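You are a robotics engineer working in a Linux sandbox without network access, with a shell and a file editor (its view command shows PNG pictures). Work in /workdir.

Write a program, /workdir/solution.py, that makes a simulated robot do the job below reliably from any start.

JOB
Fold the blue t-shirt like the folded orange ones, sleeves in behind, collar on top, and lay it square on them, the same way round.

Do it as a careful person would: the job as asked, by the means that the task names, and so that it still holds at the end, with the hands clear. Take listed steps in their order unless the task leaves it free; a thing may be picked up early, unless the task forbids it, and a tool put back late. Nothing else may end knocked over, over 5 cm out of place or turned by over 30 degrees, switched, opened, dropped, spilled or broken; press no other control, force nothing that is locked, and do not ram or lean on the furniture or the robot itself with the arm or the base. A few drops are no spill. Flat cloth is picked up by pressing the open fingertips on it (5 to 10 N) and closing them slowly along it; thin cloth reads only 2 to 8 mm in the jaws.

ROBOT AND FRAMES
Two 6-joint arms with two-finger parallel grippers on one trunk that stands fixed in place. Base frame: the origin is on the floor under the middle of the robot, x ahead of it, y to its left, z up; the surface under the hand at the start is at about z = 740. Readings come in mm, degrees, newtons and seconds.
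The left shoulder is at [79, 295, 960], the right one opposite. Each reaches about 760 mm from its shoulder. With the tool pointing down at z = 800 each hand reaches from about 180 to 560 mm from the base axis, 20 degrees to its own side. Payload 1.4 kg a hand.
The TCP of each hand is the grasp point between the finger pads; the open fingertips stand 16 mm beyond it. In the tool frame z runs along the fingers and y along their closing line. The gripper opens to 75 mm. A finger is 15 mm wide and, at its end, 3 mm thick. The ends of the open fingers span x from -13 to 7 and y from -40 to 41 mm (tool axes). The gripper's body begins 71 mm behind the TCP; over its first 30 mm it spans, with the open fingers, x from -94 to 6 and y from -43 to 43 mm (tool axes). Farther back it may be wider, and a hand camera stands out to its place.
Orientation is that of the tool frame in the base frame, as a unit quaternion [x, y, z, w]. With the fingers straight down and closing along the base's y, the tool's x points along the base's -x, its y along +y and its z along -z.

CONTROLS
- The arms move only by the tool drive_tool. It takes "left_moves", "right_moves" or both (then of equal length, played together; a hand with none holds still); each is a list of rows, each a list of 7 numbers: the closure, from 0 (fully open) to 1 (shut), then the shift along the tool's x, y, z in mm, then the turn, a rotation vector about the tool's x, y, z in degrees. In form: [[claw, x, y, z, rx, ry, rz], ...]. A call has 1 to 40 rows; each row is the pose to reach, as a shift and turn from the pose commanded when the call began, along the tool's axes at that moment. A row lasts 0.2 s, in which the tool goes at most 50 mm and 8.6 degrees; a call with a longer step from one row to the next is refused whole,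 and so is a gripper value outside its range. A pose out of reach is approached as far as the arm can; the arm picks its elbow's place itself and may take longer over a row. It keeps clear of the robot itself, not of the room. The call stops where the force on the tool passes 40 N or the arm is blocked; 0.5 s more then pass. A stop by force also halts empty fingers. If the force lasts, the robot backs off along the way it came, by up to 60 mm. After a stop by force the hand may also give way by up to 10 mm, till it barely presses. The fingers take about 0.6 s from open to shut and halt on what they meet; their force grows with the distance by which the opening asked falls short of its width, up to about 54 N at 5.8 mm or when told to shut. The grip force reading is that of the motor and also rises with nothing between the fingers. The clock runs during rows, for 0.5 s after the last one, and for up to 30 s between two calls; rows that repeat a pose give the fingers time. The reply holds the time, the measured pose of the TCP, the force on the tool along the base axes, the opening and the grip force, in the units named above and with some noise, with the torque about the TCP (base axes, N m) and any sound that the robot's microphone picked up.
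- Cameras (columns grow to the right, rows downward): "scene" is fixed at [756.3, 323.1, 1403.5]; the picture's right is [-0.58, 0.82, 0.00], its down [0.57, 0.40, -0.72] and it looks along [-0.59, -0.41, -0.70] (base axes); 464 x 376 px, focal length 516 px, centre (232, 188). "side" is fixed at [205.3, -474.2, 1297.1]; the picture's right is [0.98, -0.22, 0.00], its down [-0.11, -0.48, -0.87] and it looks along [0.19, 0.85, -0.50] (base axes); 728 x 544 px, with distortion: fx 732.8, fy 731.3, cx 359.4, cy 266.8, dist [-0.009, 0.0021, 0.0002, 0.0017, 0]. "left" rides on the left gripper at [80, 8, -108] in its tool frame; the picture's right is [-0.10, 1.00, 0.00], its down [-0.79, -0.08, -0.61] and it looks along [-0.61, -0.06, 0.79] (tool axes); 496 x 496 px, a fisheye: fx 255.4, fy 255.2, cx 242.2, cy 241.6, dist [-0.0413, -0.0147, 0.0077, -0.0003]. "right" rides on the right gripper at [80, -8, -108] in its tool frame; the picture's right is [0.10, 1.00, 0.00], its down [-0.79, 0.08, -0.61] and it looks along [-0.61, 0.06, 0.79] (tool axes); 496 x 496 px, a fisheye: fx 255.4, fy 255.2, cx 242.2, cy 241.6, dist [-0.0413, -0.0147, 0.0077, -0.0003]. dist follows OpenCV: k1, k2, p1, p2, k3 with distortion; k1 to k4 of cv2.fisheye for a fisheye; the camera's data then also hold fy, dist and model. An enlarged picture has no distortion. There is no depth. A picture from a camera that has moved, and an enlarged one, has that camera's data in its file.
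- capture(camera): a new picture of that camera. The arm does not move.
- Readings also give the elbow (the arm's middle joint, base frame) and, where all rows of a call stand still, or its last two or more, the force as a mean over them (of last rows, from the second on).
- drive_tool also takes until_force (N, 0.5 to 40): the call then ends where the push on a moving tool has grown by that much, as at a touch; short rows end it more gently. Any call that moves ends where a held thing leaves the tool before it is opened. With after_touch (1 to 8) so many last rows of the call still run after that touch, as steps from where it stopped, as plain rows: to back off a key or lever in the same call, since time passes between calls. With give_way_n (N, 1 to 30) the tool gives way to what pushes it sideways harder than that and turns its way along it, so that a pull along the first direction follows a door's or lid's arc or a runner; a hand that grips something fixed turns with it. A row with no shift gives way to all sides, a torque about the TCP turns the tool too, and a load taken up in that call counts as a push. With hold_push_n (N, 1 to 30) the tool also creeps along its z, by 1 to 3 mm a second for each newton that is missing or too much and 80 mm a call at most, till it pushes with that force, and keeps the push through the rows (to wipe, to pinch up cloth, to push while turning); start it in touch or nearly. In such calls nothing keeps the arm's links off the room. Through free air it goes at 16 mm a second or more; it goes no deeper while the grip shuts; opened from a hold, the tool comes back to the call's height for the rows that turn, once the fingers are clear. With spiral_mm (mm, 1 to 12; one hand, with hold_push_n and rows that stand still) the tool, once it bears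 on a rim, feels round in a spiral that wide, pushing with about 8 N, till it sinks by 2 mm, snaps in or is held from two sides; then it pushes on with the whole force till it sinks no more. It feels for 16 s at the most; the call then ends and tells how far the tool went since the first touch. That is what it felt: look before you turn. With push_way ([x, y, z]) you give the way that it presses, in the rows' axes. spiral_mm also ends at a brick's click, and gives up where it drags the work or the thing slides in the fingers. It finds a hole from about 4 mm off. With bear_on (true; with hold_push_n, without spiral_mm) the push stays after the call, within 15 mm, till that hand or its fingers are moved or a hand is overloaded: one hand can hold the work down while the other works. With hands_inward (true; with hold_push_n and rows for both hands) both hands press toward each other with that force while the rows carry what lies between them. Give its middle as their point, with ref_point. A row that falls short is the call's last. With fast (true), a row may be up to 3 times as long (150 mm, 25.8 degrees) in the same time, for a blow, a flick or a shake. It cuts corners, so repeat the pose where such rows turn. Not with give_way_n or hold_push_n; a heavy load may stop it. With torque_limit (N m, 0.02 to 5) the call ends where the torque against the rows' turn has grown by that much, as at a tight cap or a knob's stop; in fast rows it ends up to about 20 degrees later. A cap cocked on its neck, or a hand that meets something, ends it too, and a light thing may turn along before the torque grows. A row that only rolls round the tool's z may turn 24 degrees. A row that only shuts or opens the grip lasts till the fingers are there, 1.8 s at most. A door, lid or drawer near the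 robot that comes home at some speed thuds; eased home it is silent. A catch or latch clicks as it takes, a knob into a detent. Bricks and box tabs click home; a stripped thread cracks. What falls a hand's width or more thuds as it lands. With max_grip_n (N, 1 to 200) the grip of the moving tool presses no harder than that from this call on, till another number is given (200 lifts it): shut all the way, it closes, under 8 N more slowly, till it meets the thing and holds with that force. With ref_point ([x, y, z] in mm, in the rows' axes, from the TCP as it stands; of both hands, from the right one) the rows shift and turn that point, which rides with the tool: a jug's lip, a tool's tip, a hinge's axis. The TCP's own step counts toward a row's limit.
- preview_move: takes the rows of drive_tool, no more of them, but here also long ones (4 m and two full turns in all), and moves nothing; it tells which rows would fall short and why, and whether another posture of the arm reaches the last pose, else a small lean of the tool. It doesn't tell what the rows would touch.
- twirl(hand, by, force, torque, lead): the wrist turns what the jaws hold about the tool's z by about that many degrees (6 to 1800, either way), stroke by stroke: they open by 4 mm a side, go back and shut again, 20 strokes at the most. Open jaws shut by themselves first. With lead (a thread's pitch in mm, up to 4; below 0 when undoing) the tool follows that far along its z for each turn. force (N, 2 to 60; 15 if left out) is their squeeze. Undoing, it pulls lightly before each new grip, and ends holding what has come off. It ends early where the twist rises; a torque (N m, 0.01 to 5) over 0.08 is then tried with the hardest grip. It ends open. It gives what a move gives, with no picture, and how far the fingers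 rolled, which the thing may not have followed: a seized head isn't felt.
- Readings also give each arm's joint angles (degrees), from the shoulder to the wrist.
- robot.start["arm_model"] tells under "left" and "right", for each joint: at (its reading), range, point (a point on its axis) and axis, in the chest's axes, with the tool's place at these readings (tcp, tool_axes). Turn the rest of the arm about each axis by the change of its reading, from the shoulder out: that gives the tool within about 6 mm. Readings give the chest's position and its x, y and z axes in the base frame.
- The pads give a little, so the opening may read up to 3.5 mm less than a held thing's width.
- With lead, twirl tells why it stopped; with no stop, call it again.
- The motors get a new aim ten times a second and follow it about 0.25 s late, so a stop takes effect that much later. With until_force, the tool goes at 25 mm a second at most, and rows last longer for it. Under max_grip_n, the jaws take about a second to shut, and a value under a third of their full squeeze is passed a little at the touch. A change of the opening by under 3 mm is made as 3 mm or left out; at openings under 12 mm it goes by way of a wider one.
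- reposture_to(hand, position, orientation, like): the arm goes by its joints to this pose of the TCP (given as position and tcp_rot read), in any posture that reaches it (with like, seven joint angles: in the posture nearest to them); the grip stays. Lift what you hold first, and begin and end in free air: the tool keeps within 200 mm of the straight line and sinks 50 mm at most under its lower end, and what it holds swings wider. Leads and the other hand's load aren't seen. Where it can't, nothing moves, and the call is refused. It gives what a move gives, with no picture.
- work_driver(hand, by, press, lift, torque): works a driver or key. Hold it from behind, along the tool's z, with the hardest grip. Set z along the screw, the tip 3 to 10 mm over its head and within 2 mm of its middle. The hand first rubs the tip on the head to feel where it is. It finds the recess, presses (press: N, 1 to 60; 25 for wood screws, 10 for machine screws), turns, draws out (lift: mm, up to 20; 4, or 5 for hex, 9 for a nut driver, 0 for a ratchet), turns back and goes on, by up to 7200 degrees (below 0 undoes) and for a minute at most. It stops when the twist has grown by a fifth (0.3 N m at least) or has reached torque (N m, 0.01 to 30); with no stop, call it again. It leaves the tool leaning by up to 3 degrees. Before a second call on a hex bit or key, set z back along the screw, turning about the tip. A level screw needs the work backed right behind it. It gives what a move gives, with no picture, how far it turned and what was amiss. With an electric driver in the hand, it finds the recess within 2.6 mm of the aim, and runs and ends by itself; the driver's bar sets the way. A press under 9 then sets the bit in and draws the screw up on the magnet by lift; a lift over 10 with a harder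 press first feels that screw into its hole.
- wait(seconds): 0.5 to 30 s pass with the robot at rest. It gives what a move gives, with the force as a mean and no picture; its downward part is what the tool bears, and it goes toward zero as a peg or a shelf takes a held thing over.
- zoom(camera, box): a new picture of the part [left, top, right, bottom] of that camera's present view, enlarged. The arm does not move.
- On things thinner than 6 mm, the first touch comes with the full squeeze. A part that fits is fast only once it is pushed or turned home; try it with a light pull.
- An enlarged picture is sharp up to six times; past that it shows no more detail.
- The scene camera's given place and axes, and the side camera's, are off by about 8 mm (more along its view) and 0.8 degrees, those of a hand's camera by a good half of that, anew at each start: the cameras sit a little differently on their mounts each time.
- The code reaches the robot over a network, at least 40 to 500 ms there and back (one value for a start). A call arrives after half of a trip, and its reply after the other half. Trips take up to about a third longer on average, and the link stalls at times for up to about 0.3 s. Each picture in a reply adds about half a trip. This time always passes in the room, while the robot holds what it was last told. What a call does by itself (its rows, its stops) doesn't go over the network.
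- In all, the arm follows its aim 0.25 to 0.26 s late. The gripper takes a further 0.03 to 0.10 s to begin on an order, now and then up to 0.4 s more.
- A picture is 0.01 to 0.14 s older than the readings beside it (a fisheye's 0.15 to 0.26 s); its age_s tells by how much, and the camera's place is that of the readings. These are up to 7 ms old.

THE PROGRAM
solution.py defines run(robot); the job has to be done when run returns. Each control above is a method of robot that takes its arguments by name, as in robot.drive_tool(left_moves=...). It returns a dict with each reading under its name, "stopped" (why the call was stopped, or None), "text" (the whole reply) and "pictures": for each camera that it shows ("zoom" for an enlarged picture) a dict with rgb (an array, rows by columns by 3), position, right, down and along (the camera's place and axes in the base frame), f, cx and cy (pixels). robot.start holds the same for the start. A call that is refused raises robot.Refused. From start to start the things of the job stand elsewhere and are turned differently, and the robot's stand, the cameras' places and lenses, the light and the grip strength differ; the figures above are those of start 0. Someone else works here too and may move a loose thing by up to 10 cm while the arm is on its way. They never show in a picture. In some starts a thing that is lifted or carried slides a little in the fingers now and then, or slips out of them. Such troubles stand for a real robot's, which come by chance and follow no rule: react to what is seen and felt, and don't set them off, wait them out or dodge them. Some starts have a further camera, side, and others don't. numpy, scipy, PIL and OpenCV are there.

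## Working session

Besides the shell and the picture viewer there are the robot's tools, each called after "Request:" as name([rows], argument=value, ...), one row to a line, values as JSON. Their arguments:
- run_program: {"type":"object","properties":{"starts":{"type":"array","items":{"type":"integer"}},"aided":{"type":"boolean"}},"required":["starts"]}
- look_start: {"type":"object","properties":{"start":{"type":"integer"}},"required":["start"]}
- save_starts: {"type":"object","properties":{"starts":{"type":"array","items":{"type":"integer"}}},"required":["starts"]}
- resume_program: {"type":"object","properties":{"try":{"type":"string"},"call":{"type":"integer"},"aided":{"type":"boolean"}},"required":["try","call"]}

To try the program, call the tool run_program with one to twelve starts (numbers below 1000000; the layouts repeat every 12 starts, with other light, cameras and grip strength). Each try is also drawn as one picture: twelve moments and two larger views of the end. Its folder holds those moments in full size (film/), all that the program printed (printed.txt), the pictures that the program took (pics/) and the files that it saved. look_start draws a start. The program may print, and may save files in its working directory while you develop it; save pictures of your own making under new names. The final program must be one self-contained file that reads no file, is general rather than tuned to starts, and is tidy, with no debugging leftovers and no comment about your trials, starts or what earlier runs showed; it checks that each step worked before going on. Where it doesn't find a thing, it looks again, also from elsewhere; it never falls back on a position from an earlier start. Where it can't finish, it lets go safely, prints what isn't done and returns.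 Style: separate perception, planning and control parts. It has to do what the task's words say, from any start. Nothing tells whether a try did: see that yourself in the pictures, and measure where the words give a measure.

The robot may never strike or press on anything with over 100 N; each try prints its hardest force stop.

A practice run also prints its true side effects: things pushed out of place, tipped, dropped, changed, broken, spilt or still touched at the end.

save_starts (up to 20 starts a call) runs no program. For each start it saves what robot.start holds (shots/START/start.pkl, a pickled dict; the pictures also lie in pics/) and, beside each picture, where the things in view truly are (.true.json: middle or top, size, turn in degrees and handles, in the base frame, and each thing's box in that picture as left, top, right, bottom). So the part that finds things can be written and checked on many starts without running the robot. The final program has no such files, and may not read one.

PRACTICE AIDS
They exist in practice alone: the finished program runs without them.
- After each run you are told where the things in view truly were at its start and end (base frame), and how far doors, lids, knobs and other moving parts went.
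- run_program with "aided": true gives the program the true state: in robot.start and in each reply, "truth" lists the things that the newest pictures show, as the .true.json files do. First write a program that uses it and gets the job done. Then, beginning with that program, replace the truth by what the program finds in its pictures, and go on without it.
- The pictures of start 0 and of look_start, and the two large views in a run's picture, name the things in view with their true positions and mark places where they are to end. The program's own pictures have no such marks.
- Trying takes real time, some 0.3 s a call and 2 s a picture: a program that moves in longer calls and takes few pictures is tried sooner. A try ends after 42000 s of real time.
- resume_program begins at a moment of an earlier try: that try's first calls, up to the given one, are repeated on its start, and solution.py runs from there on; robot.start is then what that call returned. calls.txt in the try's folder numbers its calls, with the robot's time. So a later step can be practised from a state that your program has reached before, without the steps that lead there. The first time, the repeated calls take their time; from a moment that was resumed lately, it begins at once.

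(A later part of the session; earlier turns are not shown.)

```bash
cd /workdir && cat src/a_base.py src/b_vision.py
```

```text
"""Fold the blue t-shirt like the orange ones and lay it square on their pile."""
import itertools
from dataclasses import dataclass

import cv2
import numpy as np
from scipy import ndimage
from scipy.optimize import least_squares
from scipy.spatial import cKDTree
from scipy.spatial.transform import Rotation

# Lengths are in mm and angles in degrees, in the base frame, unless said otherwise.
HANDS = ("left", "right")
SIDE = {"left": 1.0, "right": -1.0}
OTHER = {"left": "right", "right": "left"}
TABLE_Z = 740.0


class Failure(Exception):
    """A step of the job could not be done."""


# ======================================================================================
# Geometry and the arm's kinematics
# ======================================================================================

def unit(v):
    v = np.asarray(v, float)
    return v / np.maximum(np.linalg.norm(v, axis=-1, keepdims=True), 1e-9)


def norm(v):
    return np.linalg.norm(v, axis=-1)


def heading(angle):
    return np.array([np.cos(np.radians(angle)), np.sin(np.radians(angle))])


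def bearing(v):
    return np.degrees(np.arctan2(v[1], v[0]))


def wrap(angle, period=360.0):
    return (angle + period / 2) % period - period / 2


def left_of(v):
    return np.stack([-v[..., 1], v[..., 0]], -1)


def at_height(xy, height):
    """The point that lies `height` above the table at xy."""
    return np.array([xy[0], xy[1], TABLE_Z + height])


def rot_x(angle):
    c, s = heading(angle)
    return np.array([[1, 0, 0], [0, c, -s], [0, s, c]])


def rot_y(angle):
    c, s = heading(angle)
    return np.array([[c, 0, s], [0, 1, 0], [-s, 0, c]])


def rot_z(angle):
    c, s = heading(angle)
    return np.array([[c, -s, 0], [s, c, 0], [0, 0, 1]])


def rot_vector(vector):
    return cv2.Rodrigues(np.radians(np.asarray(vector, float)))[0]


def turn_between(first, second):
    """Rotation vector from one orientation to another, in the axes of the first."""
    return Rotation.from_matrix(first.T @ second).as_rotvec(degrees=True)


TOOL_DOWN = np.diag([-1.0, 1.0, -1.0])
UPPER_ARM, FOREARM, FOREARM_RISE, WRIST = 264.0, 245.0, 60.0, 74.0
WRIST_TO_TCP = np.array([44.0, 0.0, 166.3])
JOINT_LOW = np.array([-148.0, -88.0, 2.0, -88.0, 2.0, -118.0])
JOINT_HIGH = np.array([173.0, 118.0, 175.0, 88.0, 178.0, 118.0])
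JOINT_STIFFNESS = np.array([80.0, 80.0, 80.0, 10.0, 10.0, 10.0])  # N m per radian
FINGERTIP = 16.0
OPENING = 75.0


def shoulder(hand):
    return np.array([60.0, 300.0 * SIDE[hand], 960.0])


def tool_axes(yaw, tilt=0.0, roll=0.0):
    """Fingers that lean by `tilt` from straight down toward `yaw`; unrolled, they close level."""
    return rot_z(yaw) @ rot_y(-tilt) @ rot_z(roll) @ TOOL_DOWN


def arm_chain(hand, q):
    """Shoulder, elbow, forearm end, wrist and TCP, and the tool's axes, at joint angles q."""
    axes = rot_z(-SIDE[hand] * q[0])
    points = [shoulder(hand) + axes @ [20.0, 0.0, 0.0]]
    for angle, link in ((q[1], [0, 0, UPPER_ARM]), (q[2] - 90, [FOREARM, 0, FOREARM_RISE]),
                        (q[3] - 90, [0, 0, -WRIST])):
        axes = axes @ rot_y(angle)
        points.append(points[-1] + axes @ link)
    axes = axes @ rot_x(SIDE[hand] * (q[4] - 90)) @ rot_z(SIDE[hand] * q[5]) @ TOOL_DOWN
    return np.array(points + [points[-1] + axes @ WRIST_TO_TCP]), axes


def tool_pose(hand, q):
    points, axes = arm_chain(hand, q)
    return points[-1], axes


def joints_for(hand, position, axes):
    """Joint angles that give this tool pose, or None if the arm is too short."""
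    wrist = position - axes @ WRIST_TO_TCP - shoulder(hand)
    azimuth = bearing(wrist)
    m = rot_z(-azimuth) @ axes @ TOOL_DOWN
    pitch = np.arctan2(m[0, 2], m[2, 2])
    out = np.hypot(wrist[0], wrist[1]) - 20.0 + WRIST * np.sin(pitch)
    up = wrist[2] + WRIST * np.cos(pitch)
    forearm = np.hypot(FOREARM, FOREARM_RISE)
    cosine = (out ** 2 + up ** 2 - UPPER_ARM ** 2 - forearm ** 2) / (2 * UPPER_ARM * forearm)
    if abs(cosine) > 1:
        return None
    bend = np.arccos(cosine)
    lean = np.arctan2(out, up) - np.arctan2(forearm * np.sin(bend), UPPER_ARM + forearm * cosine)
    elbow = bend + np.arctan2(FOREARM_RISE, FOREARM)
    swing, roll = -np.arcsin(np.clip(m[1, 2], -1, 1)), np.arctan2(m[1, 0], m[1, 1])
    q = np.degrees([0.0, lean, elbow, pitch - lean - elbow, SIDE[hand] * swing, SIDE[hand] * roll])
    return wrap(q + [-SIDE[hand] * azimuth, 0, 0, 180, 90, 0])


def joint_margin(q):
    """How many degrees the posture keeps from the joints' ends and from a stretched elbow."""
    if q is None:
        return -90.0
    return min((q - JOINT_LOW).min(), (JOINT_HIGH - q).min(), q[2] - 24.0)


def bent_joints(hand, q, offsets):
    """Where the links stand when the motors read q: off by `offsets` and sagging a little."""
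    points, _ = arm_chain(hand, q)
    out = (points - shoulder(hand))[:, :2] @ heading(-SIDE[hand] * q[0])
    wrist_load = out[3:].mean()
    sag = [0.0, 0.5e-3 * (out[1] + 2 * wrist_load - 3 * out[0]),
           0.7e-3 * (wrist_load - out[1]), 2.0e-3 * (wrist_load - out[2]), 0.0, 0.0]
    return q + offsets + sag


def yielding(hand, q, force):
    """By how much the soft joints must be overdriven to push with `force` (N) at the fingertips."""
    points, axes = arm_chain(hand, q)
    tip = points[-1] + FINGERTIP * axes[:, 2]
    pitch_axis = rot_z(-SIDE[hand] * q[0])[:, 1]
    swing_axis = SIDE[hand] * np.cross(pitch_axis, unit(points[2] - points[3]))
    pivots = [shoulder(hand), points[0], points[1], points[2], points[3], points[3]]
    joint_axes = [[0, 0, -SIDE[hand]], pitch_axis, pitch_axis, pitch_axis, swing_axis, -SIDE[hand] * axes[:, 2]]
    torque = (np.cross(tip - pivots, force) * joint_axes).sum(1) / 1000.0
    return np.degrees(torque / JOINT_STIFFNESS)


# ======================================================================================
# Perception: cameras, colours and the calibration of the arms on the table's edges
# ======================================================================================

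class Picture:
    """A picture of a hand's camera with its lens and the joint readings at which it was taken."""

    def __init__(self, hand, data, joints):
        self.hand, self.joints = hand, joints
        self.rgb = np.asarray(data["rgb"])
        self.centre = np.array([data["cx"], data["cy"]])
        self.focal = np.array([data["f"], data.get("fy", data["f"])])
        self.fisheye = np.asarray(data["dist"]) if data.get("model") == "fisheye" else None
        self.position = self.axes = None
        self.colour = cv2.GaussianBlur(self.rgb.astype(np.float32), (0, 0), 0.8) + 2.0
        logs = np.log(self.colour)
        self.red_green = logs[..., 0] - logs[..., 1]
        self.green_blue = logs[..., 1] - logs[..., 2]
        self.brightness = self.colour.mean(2)

    def _stretch(self, angle):
        return 1 + sum(k * angle ** (2 * i + 2) for i, k in enumerate(self.fisheye))

    def camera_rays(self, pixels):
        xy = (np.asarray(pixels, float) + 0.5 - self.centre) / self.focal
        if self.fisheye is None:
            return unit(np.concatenate([xy, np.ones_like(xy[..., :1])], -1))
        radius = angle = norm(xy)[..., None]
        for _ in range(6):
            angle = radius / self._stretch(angle)
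        return np.concatenate([unit(xy) * np.sin(angle), np.cos(angle)], -1)

    def rays(self, pixels):
        return self.camera_rays(pixels) @ self.axes.T

    def project(self, points):
        """Pixels of these points; far outside the picture for points behind the lens."""
        local = (np.asarray(points, float) - self.position) @ self.axes
        angle = np.minimum(np.arctan2(norm(local[..., :2]), local[..., 2]), 1.4)[..., None]
        radius = np.tan(angle) if self.fisheye is None else angle * self._stretch(angle)
        return unit(local[..., :2]) * radius * self.focal + self.centre - 0.5

    def on_plane(self, pixels, z):
        rays = self.rays(pixels)
        reach = (z - self.position[2]) / np.minimum(rays[..., 2:], -1e-3)
        return (self.position + rays * reach)[..., :2]

    def blue(self):
        return (self.red_green + self.green_blue < -0.42) & (self.red_green < -0.2)

    def orange(self):
        return (self.red_green > 0.55) & (self.brightness > 35)

    def yellow(self):
        return (self.green_blue > 0.75) & (self.red_green > -0.05) & (self.red_green < 0.45)

    def print_on(self, cloth):
        """The yellow and green print, where it borders on this cloth."""
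        green = (self.red_green < -0.2) & (self.green_blue > 0.05) & (self.brightness > 35)
        labels, _ = ndimage.label(grow(shrink(self.yellow() | green, 1), 3))
        return np.isin(labels, labels[(labels > 0) & grow(shrink(cloth, 2), 4)])

    def robot(self):
        grey = (abs(self.red_green) < 0.16) & (abs(self.green_blue) < 0.14)
        return (grey & (self.brightness < 105)) | (self.brightness < 16)

    def table(self):
        """The largest smooth patch of the table's colour."""
        beige = ((self.green_blue > 0.13) & (self.green_blue < 0.5) & (self.red_green > -0.08)
                 & (self.red_green < 0.22) & (self.brightness > 85))
        core = largest_patch(shrink(beige, 4))
        if core.sum() < 1500:
            return np.zeros_like(core)
        logs = np.log(self.colour)
        slope = np.sqrt((cv2.Sobel(logs, -1, 1, 0) ** 2 + cv2.Sobel(logs, -1, 0, 1) ** 2).sum(2)) / 8
        alike = ((abs(self.red_green - np.median(self.red_green[core])) < 0.07)
                 & (abs(self.green_blue - np.median(self.green_blue[core])) < 0.11)
                 & (self.brightness > 0.6 * np.median(self.brightness[core])) & (slope < 0.035))
        return largest_patch(grow(shrink(alike, 2), 2))


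def disc(radius):
    return cv2.getStructuringElement(cv2.MORPH_ELLIPSE, (2 * radius + 1, 2 * radius + 1))


def grow(mask, radius):
    return cv2.dilate(mask.astype(np.uint8), disc(radius)) > 0


def shrink(mask, radius):
    return cv2.erode(mask.astype(np.uint8), disc(radius)) > 0


def largest_patch(mask):
    count, labels, stats, _ = cv2.connectedComponentsWithStats(mask.astype(np.uint8), connectivity=4)
    if count < 2:
        return np.zeros(mask.shape, bool)
    return labels == 1 + np.argmax(stats[1:, cv2.CC_STAT_AREA])


def outer_contour(mask):
    """The longest outer contour of a mask as (column, row) pairs; empty if there is none."""
    contours, _ = cv2.findContours(mask.astype(np.uint8), cv2.RETR_EXTERNAL, cv2.CHAIN_APPROX_NONE)
    return max(contours, key=len)[:, 0].astype(float) if contours else np.zeros((0, 2))


def sample(image, pixels):
    """Values of an image at fractional (column, row) pixels, given as a two-dimensional array."""
    return cv2.remap(image.astype(np.float32), pixels.astype(np.float32), None, cv2.INTER_LINEAR)


def table_edge_rays(picture):
    """Rays, in the camera's axes, to the places where the table top meets the room."""
    outline = outer_contour(picture.table())
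    if len(outline) < 50:
        return np.zeros((0, 3))
    outline = ndimage.gaussian_filter1d(outline, 3, axis=0, mode="wrap")
    outward = left_of(unit(np.roll(outline, -3, 0) - np.roll(outline, 3, 0)))[::5]
    steps = np.arange(-4, 8.01, 0.25)
    probes = outline[::5, None] + outward[:, None] * steps[:, None]
    profile = sample(picture.colour, probes)
    change = norm(profile[:, 4:] - profile[:, :-4])
    best = change.argmax(1)
    edge = probes[np.arange(len(best)), best + 2]
    in_front = grow(shrink(picture.robot(), 1), 7) | grow(shrink(picture.blue() | picture.orange(), 2), 14)
    size = np.array(picture.rgb.shape[1::-1])
    good = ((change.max(1) > 5) & (best > 2) & (best < 40) & (sample(in_front, edge[None])[0] == 0)
            & (edge.min(1) > 6) & ((size - edge).min(1) > 7))
    return picture.camera_rays(edge[good])


@dataclass
class Rectangle:
    """A level rectangle: `length` runs along `angle`, `width` across it."""
    centre: np.ndarray
    angle: float
    length: float
    width: float

    @property
    def along(self):
        return heading(self.angle)

    def point(self, along, across):
        return self.centre + along * self.along + across * left_of(self.along)

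    def local(self, points):
        return (np.asarray(points)[..., :2] - self.centre) @ np.stack([self.along, left_of(self.along)], 1)

    def corners(self):
        return np.array([self.point(i * self.length / 2, j * self.width / 2)
                         for i, j in ((-1, -1), (1, -1), (1, 1), (-1, 1))])

    def outside(self, points):
        """How far points lie outside the rectangle; negative inside."""
        over = abs(self.local(points)) - [self.length / 2, self.width / 2]
        return norm(np.maximum(over, 0)) + np.minimum(over.max(-1), 0)

    @classmethod
    def around(cls, points):
        centre, (length, width), angle = cv2.minAreaRect(np.asarray(points, np.float32))
        return cls(np.array(centre, float), angle, length, width)


class Calibration:
    """Each arm's joint offsets and camera seat, fitted so that all pictures agree on the table."""

    SPREAD = np.array([1.0, 0.5, 0.5, 2.5, 2.5, 2.5, 2.5, 2.5, 2.5, 0.35, 0.35, 0.35])

    def __init__(self, start):
        self.errors = {hand: np.zeros(12) for hand in HANDS}
        self.table = None
        self.sightings = []
        self.mounts = {}
        for hand in HANDS:
            data = start["pictures"][hand]
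            axes = Rotation.from_quat(start[hand + "_tcp_rot"]).as_matrix()
            lens = Rotation.from_matrix(np.stack([data["right"], data["down"], data["along"]], 1))
            self.mounts[hand] = (axes.T @ (data["position"] - np.array(start[hand + "_position"])),
                                 axes.T @ lens.as_matrix())

    def true_pose(self, hand, readings):
        return tool_pose(hand, bent_joints(hand, readings, self.errors[hand][:6]))

    def readings_for(self, hand, joints):
        """The motor readings at which the links truly stand at these joint angles."""
        return 2 * joints - bent_joints(hand, joints, self.errors[hand][:6])

    def camera_pose(self, hand, readings, errors=None):
        errors = self.errors[hand] if errors is None else errors
        position, axes = tool_pose(hand, bent_joints(hand, readings, errors[:6]))
        seat, lens = self.mounts[hand]
        return position + axes @ (seat + errors[6:9]), axes @ lens @ rot_vector(errors[9:])

    def locate(self, picture):
        picture.position, picture.axes = self.camera_pose(picture.hand, picture.joints)
        return picture

    def fit(self, pictures):
        """Fit anew with these pictures added; returns the share of edge points that agree."""
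        self.sightings += [(p.hand, p.joints, table_edge_rays(p)) for p in pictures]
        table = self.table or self._rough_table(pictures)
        spread = np.tile(self.SPREAD, 2)
        x = np.r_[table.centre, table.angle, table.length, table.width, *self.errors.values()]
        for tolerance in (1.0,) if self.table else (20.0, 6.0, 2.0, 1.0):
            def residuals(x):
                miss = self._misses(x) / tolerance
                return np.r_[0.4 * np.sign(miss) * np.sqrt(np.log1p(miss ** 2)), x[5:] / spread]
            x = least_squares(residuals, x, x_scale=np.r_[10, 10, 1, 10, 10, spread], max_nfev=10).x
        self.table = Rectangle(x[:2], *x[2:5])
        self.errors = {"left": x[5:17], "right": x[17:]}
        return np.mean(abs(self._misses(x)) < 2.0)

    def _rough_table(self, pictures):
        grid = Grid((-900, -1400), (1500, 1400), 10.0)
        votes = sum(grid.warp(self.locate(p), p.table(), TABLE_Z) for p in pictures)
        outline = outer_contour(largest_patch(shrink(votes > 1.5, 2)))
        if len(outline) < 50:
            raise Failure("the table was not found")
        return Rectangle.around(grid.to_world(outline))

    def _misses(self, x):
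        """By how many pixels each edge point misses the table's outline under the guess x."""
        corners = np.c_[Rectangle(x[:2], *x[2:5]).corners(), np.full(4, TABLE_Z)]
        misses = []
        for hand, joints, rays in self.sightings:
            position, axes = self.camera_pose(hand, joints, x[5:17] if hand == "left" else x[17:])
            towards = corners - position
            normals = unit(np.cross(np.roll(towards, -1, 0), towards))
            misses.append(255.0 * (rays @ (normals @ axes).T).min(1))
        return np.concatenate(misses)


class Grid:
    """A map of the table from above: columns run along x, rows along y."""

    def __init__(self, low, high, cell):
        self.low, self.cell = np.array(low, float), cell
        columns, rows = np.ceil((np.array(high) - self.low) / cell).astype(int)
        self.shape = (rows, columns)
        self.points = self.to_world(np.stack(np.meshgrid(np.arange(columns), np.arange(rows)), -1))

    def to_world(self, cells):
        return self.low + self.cell * np.asarray(cells, float)

    def to_cells(self, points):
        return (np.asarray(points, float) - self.low) / self.cell

    def pixels(self, picture, z):
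        return picture.project(np.dstack([self.points, np.full(self.shape, z)]))

    def warp(self, picture, image, z):
        return sample(image, self.pixels(picture, z))
```

```bash
cd /workdir && cat src/c_survey.py src/c_tshirt.py src/d_plan.py src/e_control.py
```

```text
# ======================================================================================
# Perception: the shirt and the pile, seen from above
# ======================================================================================

CELL = 2.5
CLOTH_Z = TABLE_Z + 5.0


def resample(loop, step):
    """Points at even steps along a closed outline."""
    loop = np.vstack([loop, loop[:1]])
    length = np.r_[0.0, np.cumsum(norm(np.diff(loop, axis=0)))]
    places = np.linspace(0, length[-1], max(int(length[-1] / step), 8), endpoint=False)
    return np.stack([np.interp(places, length, loop[:, k]) for k in range(2)], 1)


def polygon_area(loop):
    return 0.5 * (left_of(loop) * np.roll(loop, -1, 0)).sum()


@dataclass
class Corner:
    """A place where the cloth's outline juts out."""
    tip: np.ndarray
    inward: np.ndarray
    sharpness: float


class Survey:
    """What several pictures together show of the blue shirt lying on the table."""

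    def __init__(self, pictures, table):
        self.pictures = pictures
        corners = table.corners()
        self.grid = grid = Grid(np.maximum(corners.min(0) - 60, [-100, -1000]),
                                np.minimum(corners.max(0) + 60, [1100, 1000]), CELL)
        blue, bare, yellow = np.zeros((3, *grid.shape))
        for picture in pictures:
            pixels = grid.pixels(picture, CLOTH_Z)
            cloth = picture.blue()
            printed = picture.print_on(cloth)
            cloth = shrink(grow(cloth | shrink(printed, 1), 2), 2)
            hidden = grow(shrink(picture.robot() & ~cloth, 2), 4)
            blue += sample(cloth, pixels) > 0.5
            bare += sample(~cloth & ~hidden, pixels) > 0.5
            yellow += sample(printed, pixels) > 0.5
        mask = (blue > 0) & (bare == 0) & (table.outside(grid.points) < 50)
        self.mask = ndimage.binary_fill_holes(largest_patch(grow(shrink(mask, 1), 1)))
        self.print = self.mask & (yellow > 0)
        self.unseen = blue + bare == 0
        self.area = self.mask.sum() * CELL ** 2
        self.found = self.area > 8000
        if self.found:
            outline = grid.to_world(outer_contour(self.mask))
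            outline = resample(ndimage.gaussian_filter1d(outline, 1.0, axis=0, mode="wrap"), 4.0)
            self.outline = outline if polygon_area(outline) > 0 else outline[::-1]
            self.centre = grid.points[self.mask].mean(0)
            self.shape = Shape(grid, self.mask)
        self.print_area = self.print.sum() * CELL ** 2
        self.print_centre = grid.points[self.print].mean(0) if self.print_area else None

    def corners(self, span=10):
        ahead = unit(np.roll(self.outline, -span, 0) - self.outline)
        behind = unit(self.outline - np.roll(self.outline, span, 0))
        turn = np.degrees(np.arctan2((left_of(behind) * ahead).sum(1), (behind * ahead).sum(1)))
        peaks = (turn > 30) & (turn == ndimage.maximum_filter1d(turn, 2 * span - 3, mode="wrap"))
        return [Corner(self.outline[i], unit(ahead[i] - behind[i]), turn[i]) for i in np.nonzero(peaks)[0]]


# The shirt spread out, in its own axes: u runs across it, v from the hem to the collar.
HEM_CORNER, ARMPIT, CUFF, SLEEVE_TIP = (171.0, 0.0), (171.0, 278.0), (207.0, 288.0), (257.0, 363.0)
SHOULDER, COLLAR_SIDE, NAPE, PRINT = (163.0, 424.0), (52.0, 467.0), (30.0, 455.0), (0.0, 305.0)
HALF_SHIRT = np.array([HEM_CORNER, ARMPIT, CUFF, SLEEVE_TIP, SHOULDER, COLLAR_SIDE, NAPE])
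SHIRT = np.vstack([HALF_SHIRT, HALF_SHIRT[::-1] * [-1, 1]])
SHIRT_MIDDLE = np.array([0.0, 240.0])


def filled(grid, *polygons):
    image = np.zeros(grid.shape, np.uint8)
    for polygon in polygons:
        cv2.fillPoly(image, [np.round(grid.to_cells(polygon) * 16).astype(np.int32)], 1, shift=4)
    return image > 0


class Shape:
    """A patch on a grid that tells how far any point lies outside it; negative inside."""

    def __init__(self, grid, mask):
        self.grid = grid
        self.distance = grid.cell * np.where(mask, 0.5 - ndimage.distance_transform_edt(mask),
                                             ndimage.distance_transform_edt(~mask) - 0.5)

    def outside(self, points):
        cells = self.grid.to_cells(np.reshape(points, (-1, 2)))
        found = ndimage.map_coordinates(self.distance, cells.T[::-1], order=1, mode="nearest")
        return found.reshape(np.shape(points)[:-1])


@dataclass
class Lie:
    """The shirt doubled along one crease, which may also pass outside it.

    The crease runs through `origin` on the table, with the cloth on its side `angle`. In the shirt's
    own axes it lies `offset` from the middle in the direction `cut`.
    """
    origin: np.ndarray
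    angle: float
    cut: float
    offset: float
    misfit: float = np.inf

    def beyond(self, own):
        return (np.asarray(own, float) - SHIRT_MIDDLE) @ heading(self.cut) - self.offset

    def on_table(self, own):
        along = (np.asarray(own, float) - SHIRT_MIDDLE) @ left_of(heading(self.cut))
        inward = heading(self.angle)
        return self.origin + abs(self.beyond(own))[..., None] * inward - along[..., None] * left_of(inward)

    def layers(self, points):
        """The two places of the spread shirt that would lie at each point, and its depth from the crease."""
        inward, cut = heading(self.angle), heading(self.cut)
        depth, along = (points - self.origin) @ inward, (self.origin - points) @ left_of(inward)
        foot = SHIRT_MIDDLE + self.offset * cut + along[..., None] * left_of(cut)
        return foot - depth[..., None] * cut, foot + depth[..., None] * cut, depth


class ShirtFinder:
    """Finds the lie of the shirt that best explains the outline of the cloth."""

    def __init__(self):
        grid = Grid((-600, -400), (600, 900), CELL)
        self.shape = Shape(grid, filled(grid, SHIRT))
        self.rim = resample(SHIRT, 25.0)
        self.patch = Grid((-330, 0), (330, 560), 14.0)
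        self.library, masks = [], []
        for cut in range(0, 180, 6):
            reach = (SHIRT - SHIRT_MIDDLE) @ heading(cut)
            for offset in np.linspace(reach.min(), reach.max(), 31):
                flip = offset < 0
                lie = Lie(np.zeros(2), 90.0, 360.0 - cut if flip else cut, abs(offset))
                lie.origin = np.array([-self.patch.points[self._covered(lie, self.patch.points)][:, 0].mean(), 0.0])
                self.library.append(lie)
                masks.append(self._covered(lie, self.patch.points).ravel())
        self.masks = np.array(masks, np.float32)

    def _covered(self, lie, points):
        return self.outside(lie, points) < 0

    def outside(self, lie, points):
        first, second, depth = lie.layers(points)
        return np.maximum(np.minimum(self.shape.outside(first), self.shape.outside(second)), -depth)

    def fit(self, survey):
        """Lies that explain the survey, the best one first."""
        guesses = []
        hull = cv2.approxPolyDP(cv2.convexHull(survey.outline.astype(np.float32)), 10.0, True)[:, 0].astype(float)
        for first, second in zip(hull, np.roll(hull, -1, 0)):
            if norm(second - first) < 130:
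                continue
            along = unit(second - first) * np.sign(left_of(second - first) @ (survey.centre - first))
            foot = first + along * (along @ (survey.centre - first))
            seen = survey.shape.outside(foot + self.patch.points @ np.array([along, left_of(along)])).ravel() < 0
            shared = self.masks @ seen.astype(np.float32)
            overlap = shared / (self.masks.sum(1) + seen.sum() - shared)
            for _ in range(4):
                best = self.library[np.argmax(overlap)]
                guesses.append((overlap.max(), Lie(foot + best.origin[0] * along, bearing(along) + 90,
                                                   best.cut, best.offset)))
                overlap[[abs(wrap(lie.cut - best.cut)) < 20 or max(lie.offset, best.offset) < 40
                         and abs(wrap(lie.cut + best.cut)) < 20 for lie in self.library]] = 0
        guesses.sort(key=lambda guess: -guess[0])
        return sorted((self._refined(lie, survey) for _, lie in guesses[:10]), key=lambda lie: lie.misfit)

    def _refined(self, lie, survey):
        outline = survey.outline[::4]

        def residuals(x):
            lie = Lie(x[:2], *x[2:])
            misses = [self.outside(lie, outline), np.maximum(survey.shape.outside(lie.on_table(self.rim)), 0)]
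            if survey.print_area > 1000:
                misses.append(np.full(6, max(norm(lie.on_table(PRINT) - survey.print_centre) - 25.0, 0.0)))
            return np.concatenate(misses)

        found = least_squares(residuals, np.r_[lie.origin, lie.angle, lie.cut, lie.offset], loss="cauchy",
                              f_scale=8.0, x_scale=[4, 4, 1, 1, 4], max_nfev=25)
        return Lie(found.x[:2], *found.x[2:], np.sqrt(2 * found.cost / len(outline)))


# ======================================================================================
# Planning: where the arms can be
# ======================================================================================

SHELF_FRONT, SHELF_SIDE, SHELF_BOTTOM, SHELF_TOP = 140.0, 440.0, 850.0, 920.0
HAND_BALLS = np.array([[0, 0, 0, 25], [-5, 0, -45, 45], [-44, 0, -85, 62], [-44, 0, -135, 42],
                       [30, 0, -108, 15], [85, 0, -110, 22]], float)


def arm_balls(hand, q):
    """Centres and radii of balls that wrap the arm."""
    points, axes = arm_chain(hand, q)
    motor = points[3] + 50 * np.cross(rot_z(-SIDE[hand] * q[0])[:, 1], unit(points[2] - points[3]))
    links = np.vstack([np.linspace(points[1], points[2], 5), points[3], motor])
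    return (np.vstack([links, points[4] + HAND_BALLS[:, :3] @ axes.T]),
            np.r_[np.full(len(links), 45.0), HAND_BALLS[:, 3]])


def shelf_gap(hand, q):
    centres, radii = arm_balls(hand, q)
    over = np.stack([centres[:, 0] - SHELF_FRONT, abs(centres[:, 1]) - SHELF_SIDE,
                     np.maximum(centres[:, 2] - SHELF_TOP, SHELF_BOTTOM - centres[:, 2])], 1)
    return (norm(np.maximum(over, 0)) - radii).min()


def arms_gap(postures):
    (left, left_radii), (right, right_radii) = (arm_balls(hand, postures[hand]) for hand in HANDS)
    return (norm(left[:, None] - right) - left_radii[:, None] - right_radii).min()


@dataclass
class Pinch:
    """How a hand stands to pinch the cloth at `place`."""
    hand: str
    place: np.ndarray
    yaw: float
    tilt: float
    joints: np.ndarray

    @property
    def axes(self):
        return tool_axes(self.yaw, self.tilt)

    def tcp(self, height):
        return at_height(self.place, height) - FINGERTIP * self.axes[:, 2]


def pinches_at(hand, place, closing):
    """The ways for this hand to stand at `place` with its jaws closing along the angle `closing`."""
    found = []
    for yaw in (closing - 90, closing + 90):
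        for tilt in range(0, 46, 5):
            pinch = Pinch(hand, place, wrap(yaw), tilt, None)
            pinch.joints = joints_for(hand, pinch.tcp(0), pinch.axes)
            if joint_margin(pinch.joints) >= 6 and shelf_gap(hand, pinch.joints) > 5:
                found.append(pinch)
                break
    return found


# ======================================================================================
# Control: paths, moves and pictures
# ======================================================================================

ROW_SHIFT, ROW_TURN, MAX_ROWS = 47.0, 8.0, 40


def leaned(hand, position, axes, lean):
    """The tool's axes, tipped by `lean` away from the shoulder."""
    azimuth = bearing(position - shoulder(hand))
    axes = rot_z(azimuth) @ rot_y(-lean) @ rot_z(-azimuth) @ axes
    for _ in range(3):
        joints = joints_for(hand, position, axes)
        if joints is None or abs(joints[5]) <= 111.0:
            break
        axes = axes @ rot_z(SIDE[hand] * (joints[5] - np.clip(joints[5], -110.0, 110.0)))
    return axes


def needed_lean(hand, position, axes, margin=5.0):
    """The least lean with which the arm gets there, or None."""
    for lean in np.arange(0.0, 135.0, 2.0):
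        if joint_margin(joints_for(hand, position, leaned(hand, position, axes, lean))) >= margin:
            return lean
    return None


def blend(first, second, share):
    """The pose part of the way between two (position, axes) poses."""
    return (first[0] + share * (second[0] - first[0]),
            first[1] @ rot_vector(share * turn_between(first[1], second[1])))


def in_rows(tracks, pace):
    """Thins out finely spaced poses to rows that keep to the drive's limits, times `pace`."""
    steps = np.max([[max(norm(b[0] - a[0]) / (ROW_SHIFT * pace),
                         norm(turn_between(a[1], b[1])) / (ROW_TURN * max(pace, 1.0)))
                     for a, b in zip(track, track[1:])] for track in tracks.values()], axis=0)
    clock = np.r_[0.0, np.cumsum(steps + 1e-9)]
    places = np.interp(np.linspace(0, clock[-1], int(clock[-1]) + 2)[1:], clock, np.arange(len(clock)))
    before = np.minimum(places.astype(int), len(steps) - 1)
    return {hand: [blend(track[i], track[i + 1], place - i) for i, place in zip(before, places)]
            for hand, track in tracks.items()}


class Arms:
    """Moves both hands to true poses; moves are queued, and played together by `go`."""

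    def __init__(self, robot, calibration):
        self.robot, self.calibration = robot, calibration
        self.reply = robot.start
        self.aim = {hand: self.read_pose(hand) for hand in HANDS}
        self.closure = {hand: 0.0 for hand in HANDS}
        self.push = {hand: 0.0 for hand in HANDS}
        self.rows = {hand: [] for hand in HANDS}
        self.goal, self.wish = {}, {}
        self.take_bearings()

    # ---- readings

    def read_pose(self, hand):
        return (np.array(self.reply[hand + "_position"], float),
                Rotation.from_quat(self.reply[hand + "_tcp_rot"]).as_matrix())

    def read_joints(self, hand):
        return np.delete(np.array(self.reply[hand + "_joint angles"], float), 2)

    def pose(self, hand):
        return self.calibration.true_pose(hand, self.read_joints(hand))

    def opening(self, hand):
        return self.reply[hand + "_grip_width"]

    def planned(self, hand):
        """The true pose at which the queued moves end."""
        if self.rows[hand]:
            return self.rows[hand][-1][:2]
        return self.goal[hand]

    def take_bearings(self):
        """Go on from where the hands truly are."""
        self.goal = {hand: self.pose(hand) for hand in HANDS}
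        self.wish = {hand: self.goal[hand][1] for hand in HANDS}

    def picture(self, hand, box=None):
        if box is None:
            data = self.robot.capture(camera=hand)["pictures"][hand]
        else:
            data = self.robot.zoom(camera=hand, box=[int(v) for v in box])["pictures"]["zoom"]
        return self.calibration.locate(Picture(hand, data, self.read_joints(hand)))

    # ---- queueing

    def _queue(self, poses):
        count = max(len(track) for track in poses.values())
        for hand in HANDS:
            track = poses.get(hand) or [self.planned(hand)] * count
            self.rows[hand] += [(*pose, self.closure[hand], self.push[hand]) for pose in track]

    def move(self, places, axes=None, pace=1.0):
        """Straight to `places`, turning to `axes`; a tool leans outward where its reach needs it."""
        goals = {hand: (np.asarray(place, float), (axes or {}).get(hand, self.wish[hand]))
                 for hand, place in places.items()}
        starts = {hand: (self.planned(hand)[0], self.wish[hand]) for hand in goals}
        count = int(max(max(norm(goals[h][0] - starts[h][0]) / 30, norm(turn_between(starts[h][1], goals[h][1])) / 8)
                        for h in goals)) + 1
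        tracks = {}
        for hand, goal in goals.items():
            track = [self.planned(hand)]
            for share in np.arange(1, count + 1) / count:
                position, wish = blend(starts[hand], goal, share)
                lean = needed_lean(hand, position, wish)
                if lean is None:
                    raise Failure(f"the {hand} hand cannot reach {np.round(position)}")
                track.append((position, leaned(hand, position, wish, lean)))
            tracks[hand] = track
        self._queue(in_rows(tracks, pace))
        self.wish.update({hand: goal[1] for hand, goal in goals.items()})

    def shift(self, hands, by, pace=1.0):
        self.move({hand: self.planned(hand)[0] + by for hand in hands}, pace=pace)

    def swing(self, postures, pace=1.0):
        """To these joint angles, all joints turning evenly."""
        tracks = {}
        for hand, goal in postures.items():
            start = joints_for(hand, *self.planned(hand))
            tracks[hand] = [tool_pose(hand, q) for q in np.linspace(start, goal, 25)]
            self.wish[hand] = tracks[hand][-1][1]
        self._queue(in_rows(tracks, pace))

    def pause(self, rows):
        self._queue({hand: [self.planned(hand)] * rows for hand in HANDS})

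    def set_opening(self, hands, width):
        """The jaws go to this width during the moves that are queued next."""
        for hand in hands:
            self.closure[hand] = float(np.clip(1 - width / OPENING, 0, 1))

    # ---- playing

    def _command(self, hand, position, axes, push):
        joints = joints_for(hand, position, axes)
        if joints is None:
            raise Failure(f"the {hand} hand cannot reach {np.round(position)}")
        return tool_pose(hand, self.calibration.readings_for(hand, joints) + yielding(hand, joints, [0, 0, -push]))

    def go(self, **options):
        """Plays the queued moves; returns why they were stopped, or None."""
        rows, self.rows = self.rows, {hand: [] for hand in HANDS}
        for first in range(0, len(rows["left"]), MAX_ROWS):
            moves, aims, long_rows = {}, {}, False
            for hand in HANDS:
                origin, frame = aims[hand] = self.aim[hand]
                moves[hand + "_moves"] = []
                for position, axes, closure, push in rows[hand][first:first + MAX_ROWS]:
                    position, axes = self._command(hand, position, axes, push)
                    long_rows |= norm(position - aims[hand][0]) > 49.5 or norm(turn_between(aims[hand][1], axes)) > 8.5
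                    aims[hand] = position, axes
                    moves[hand + "_moves"].append([closure, *map(float, frame.T @ (position - origin)),
                                                   *map(float, turn_between(frame, axes))])
            self.reply = self.robot.drive_tool(**moves, **options, **({"fast": True} if long_rows else {}))
            self.aim.update(aims)
            if self.reply["stopped"]:
                self.aim = {hand: self.read_pose(hand) for hand in HANDS}
                self.take_bearings()
                return self.reply["stopped"]
            self.goal = {hand: rows[hand][first:first + MAX_ROWS][-1][:2] for hand in HANDS}
        return None
```

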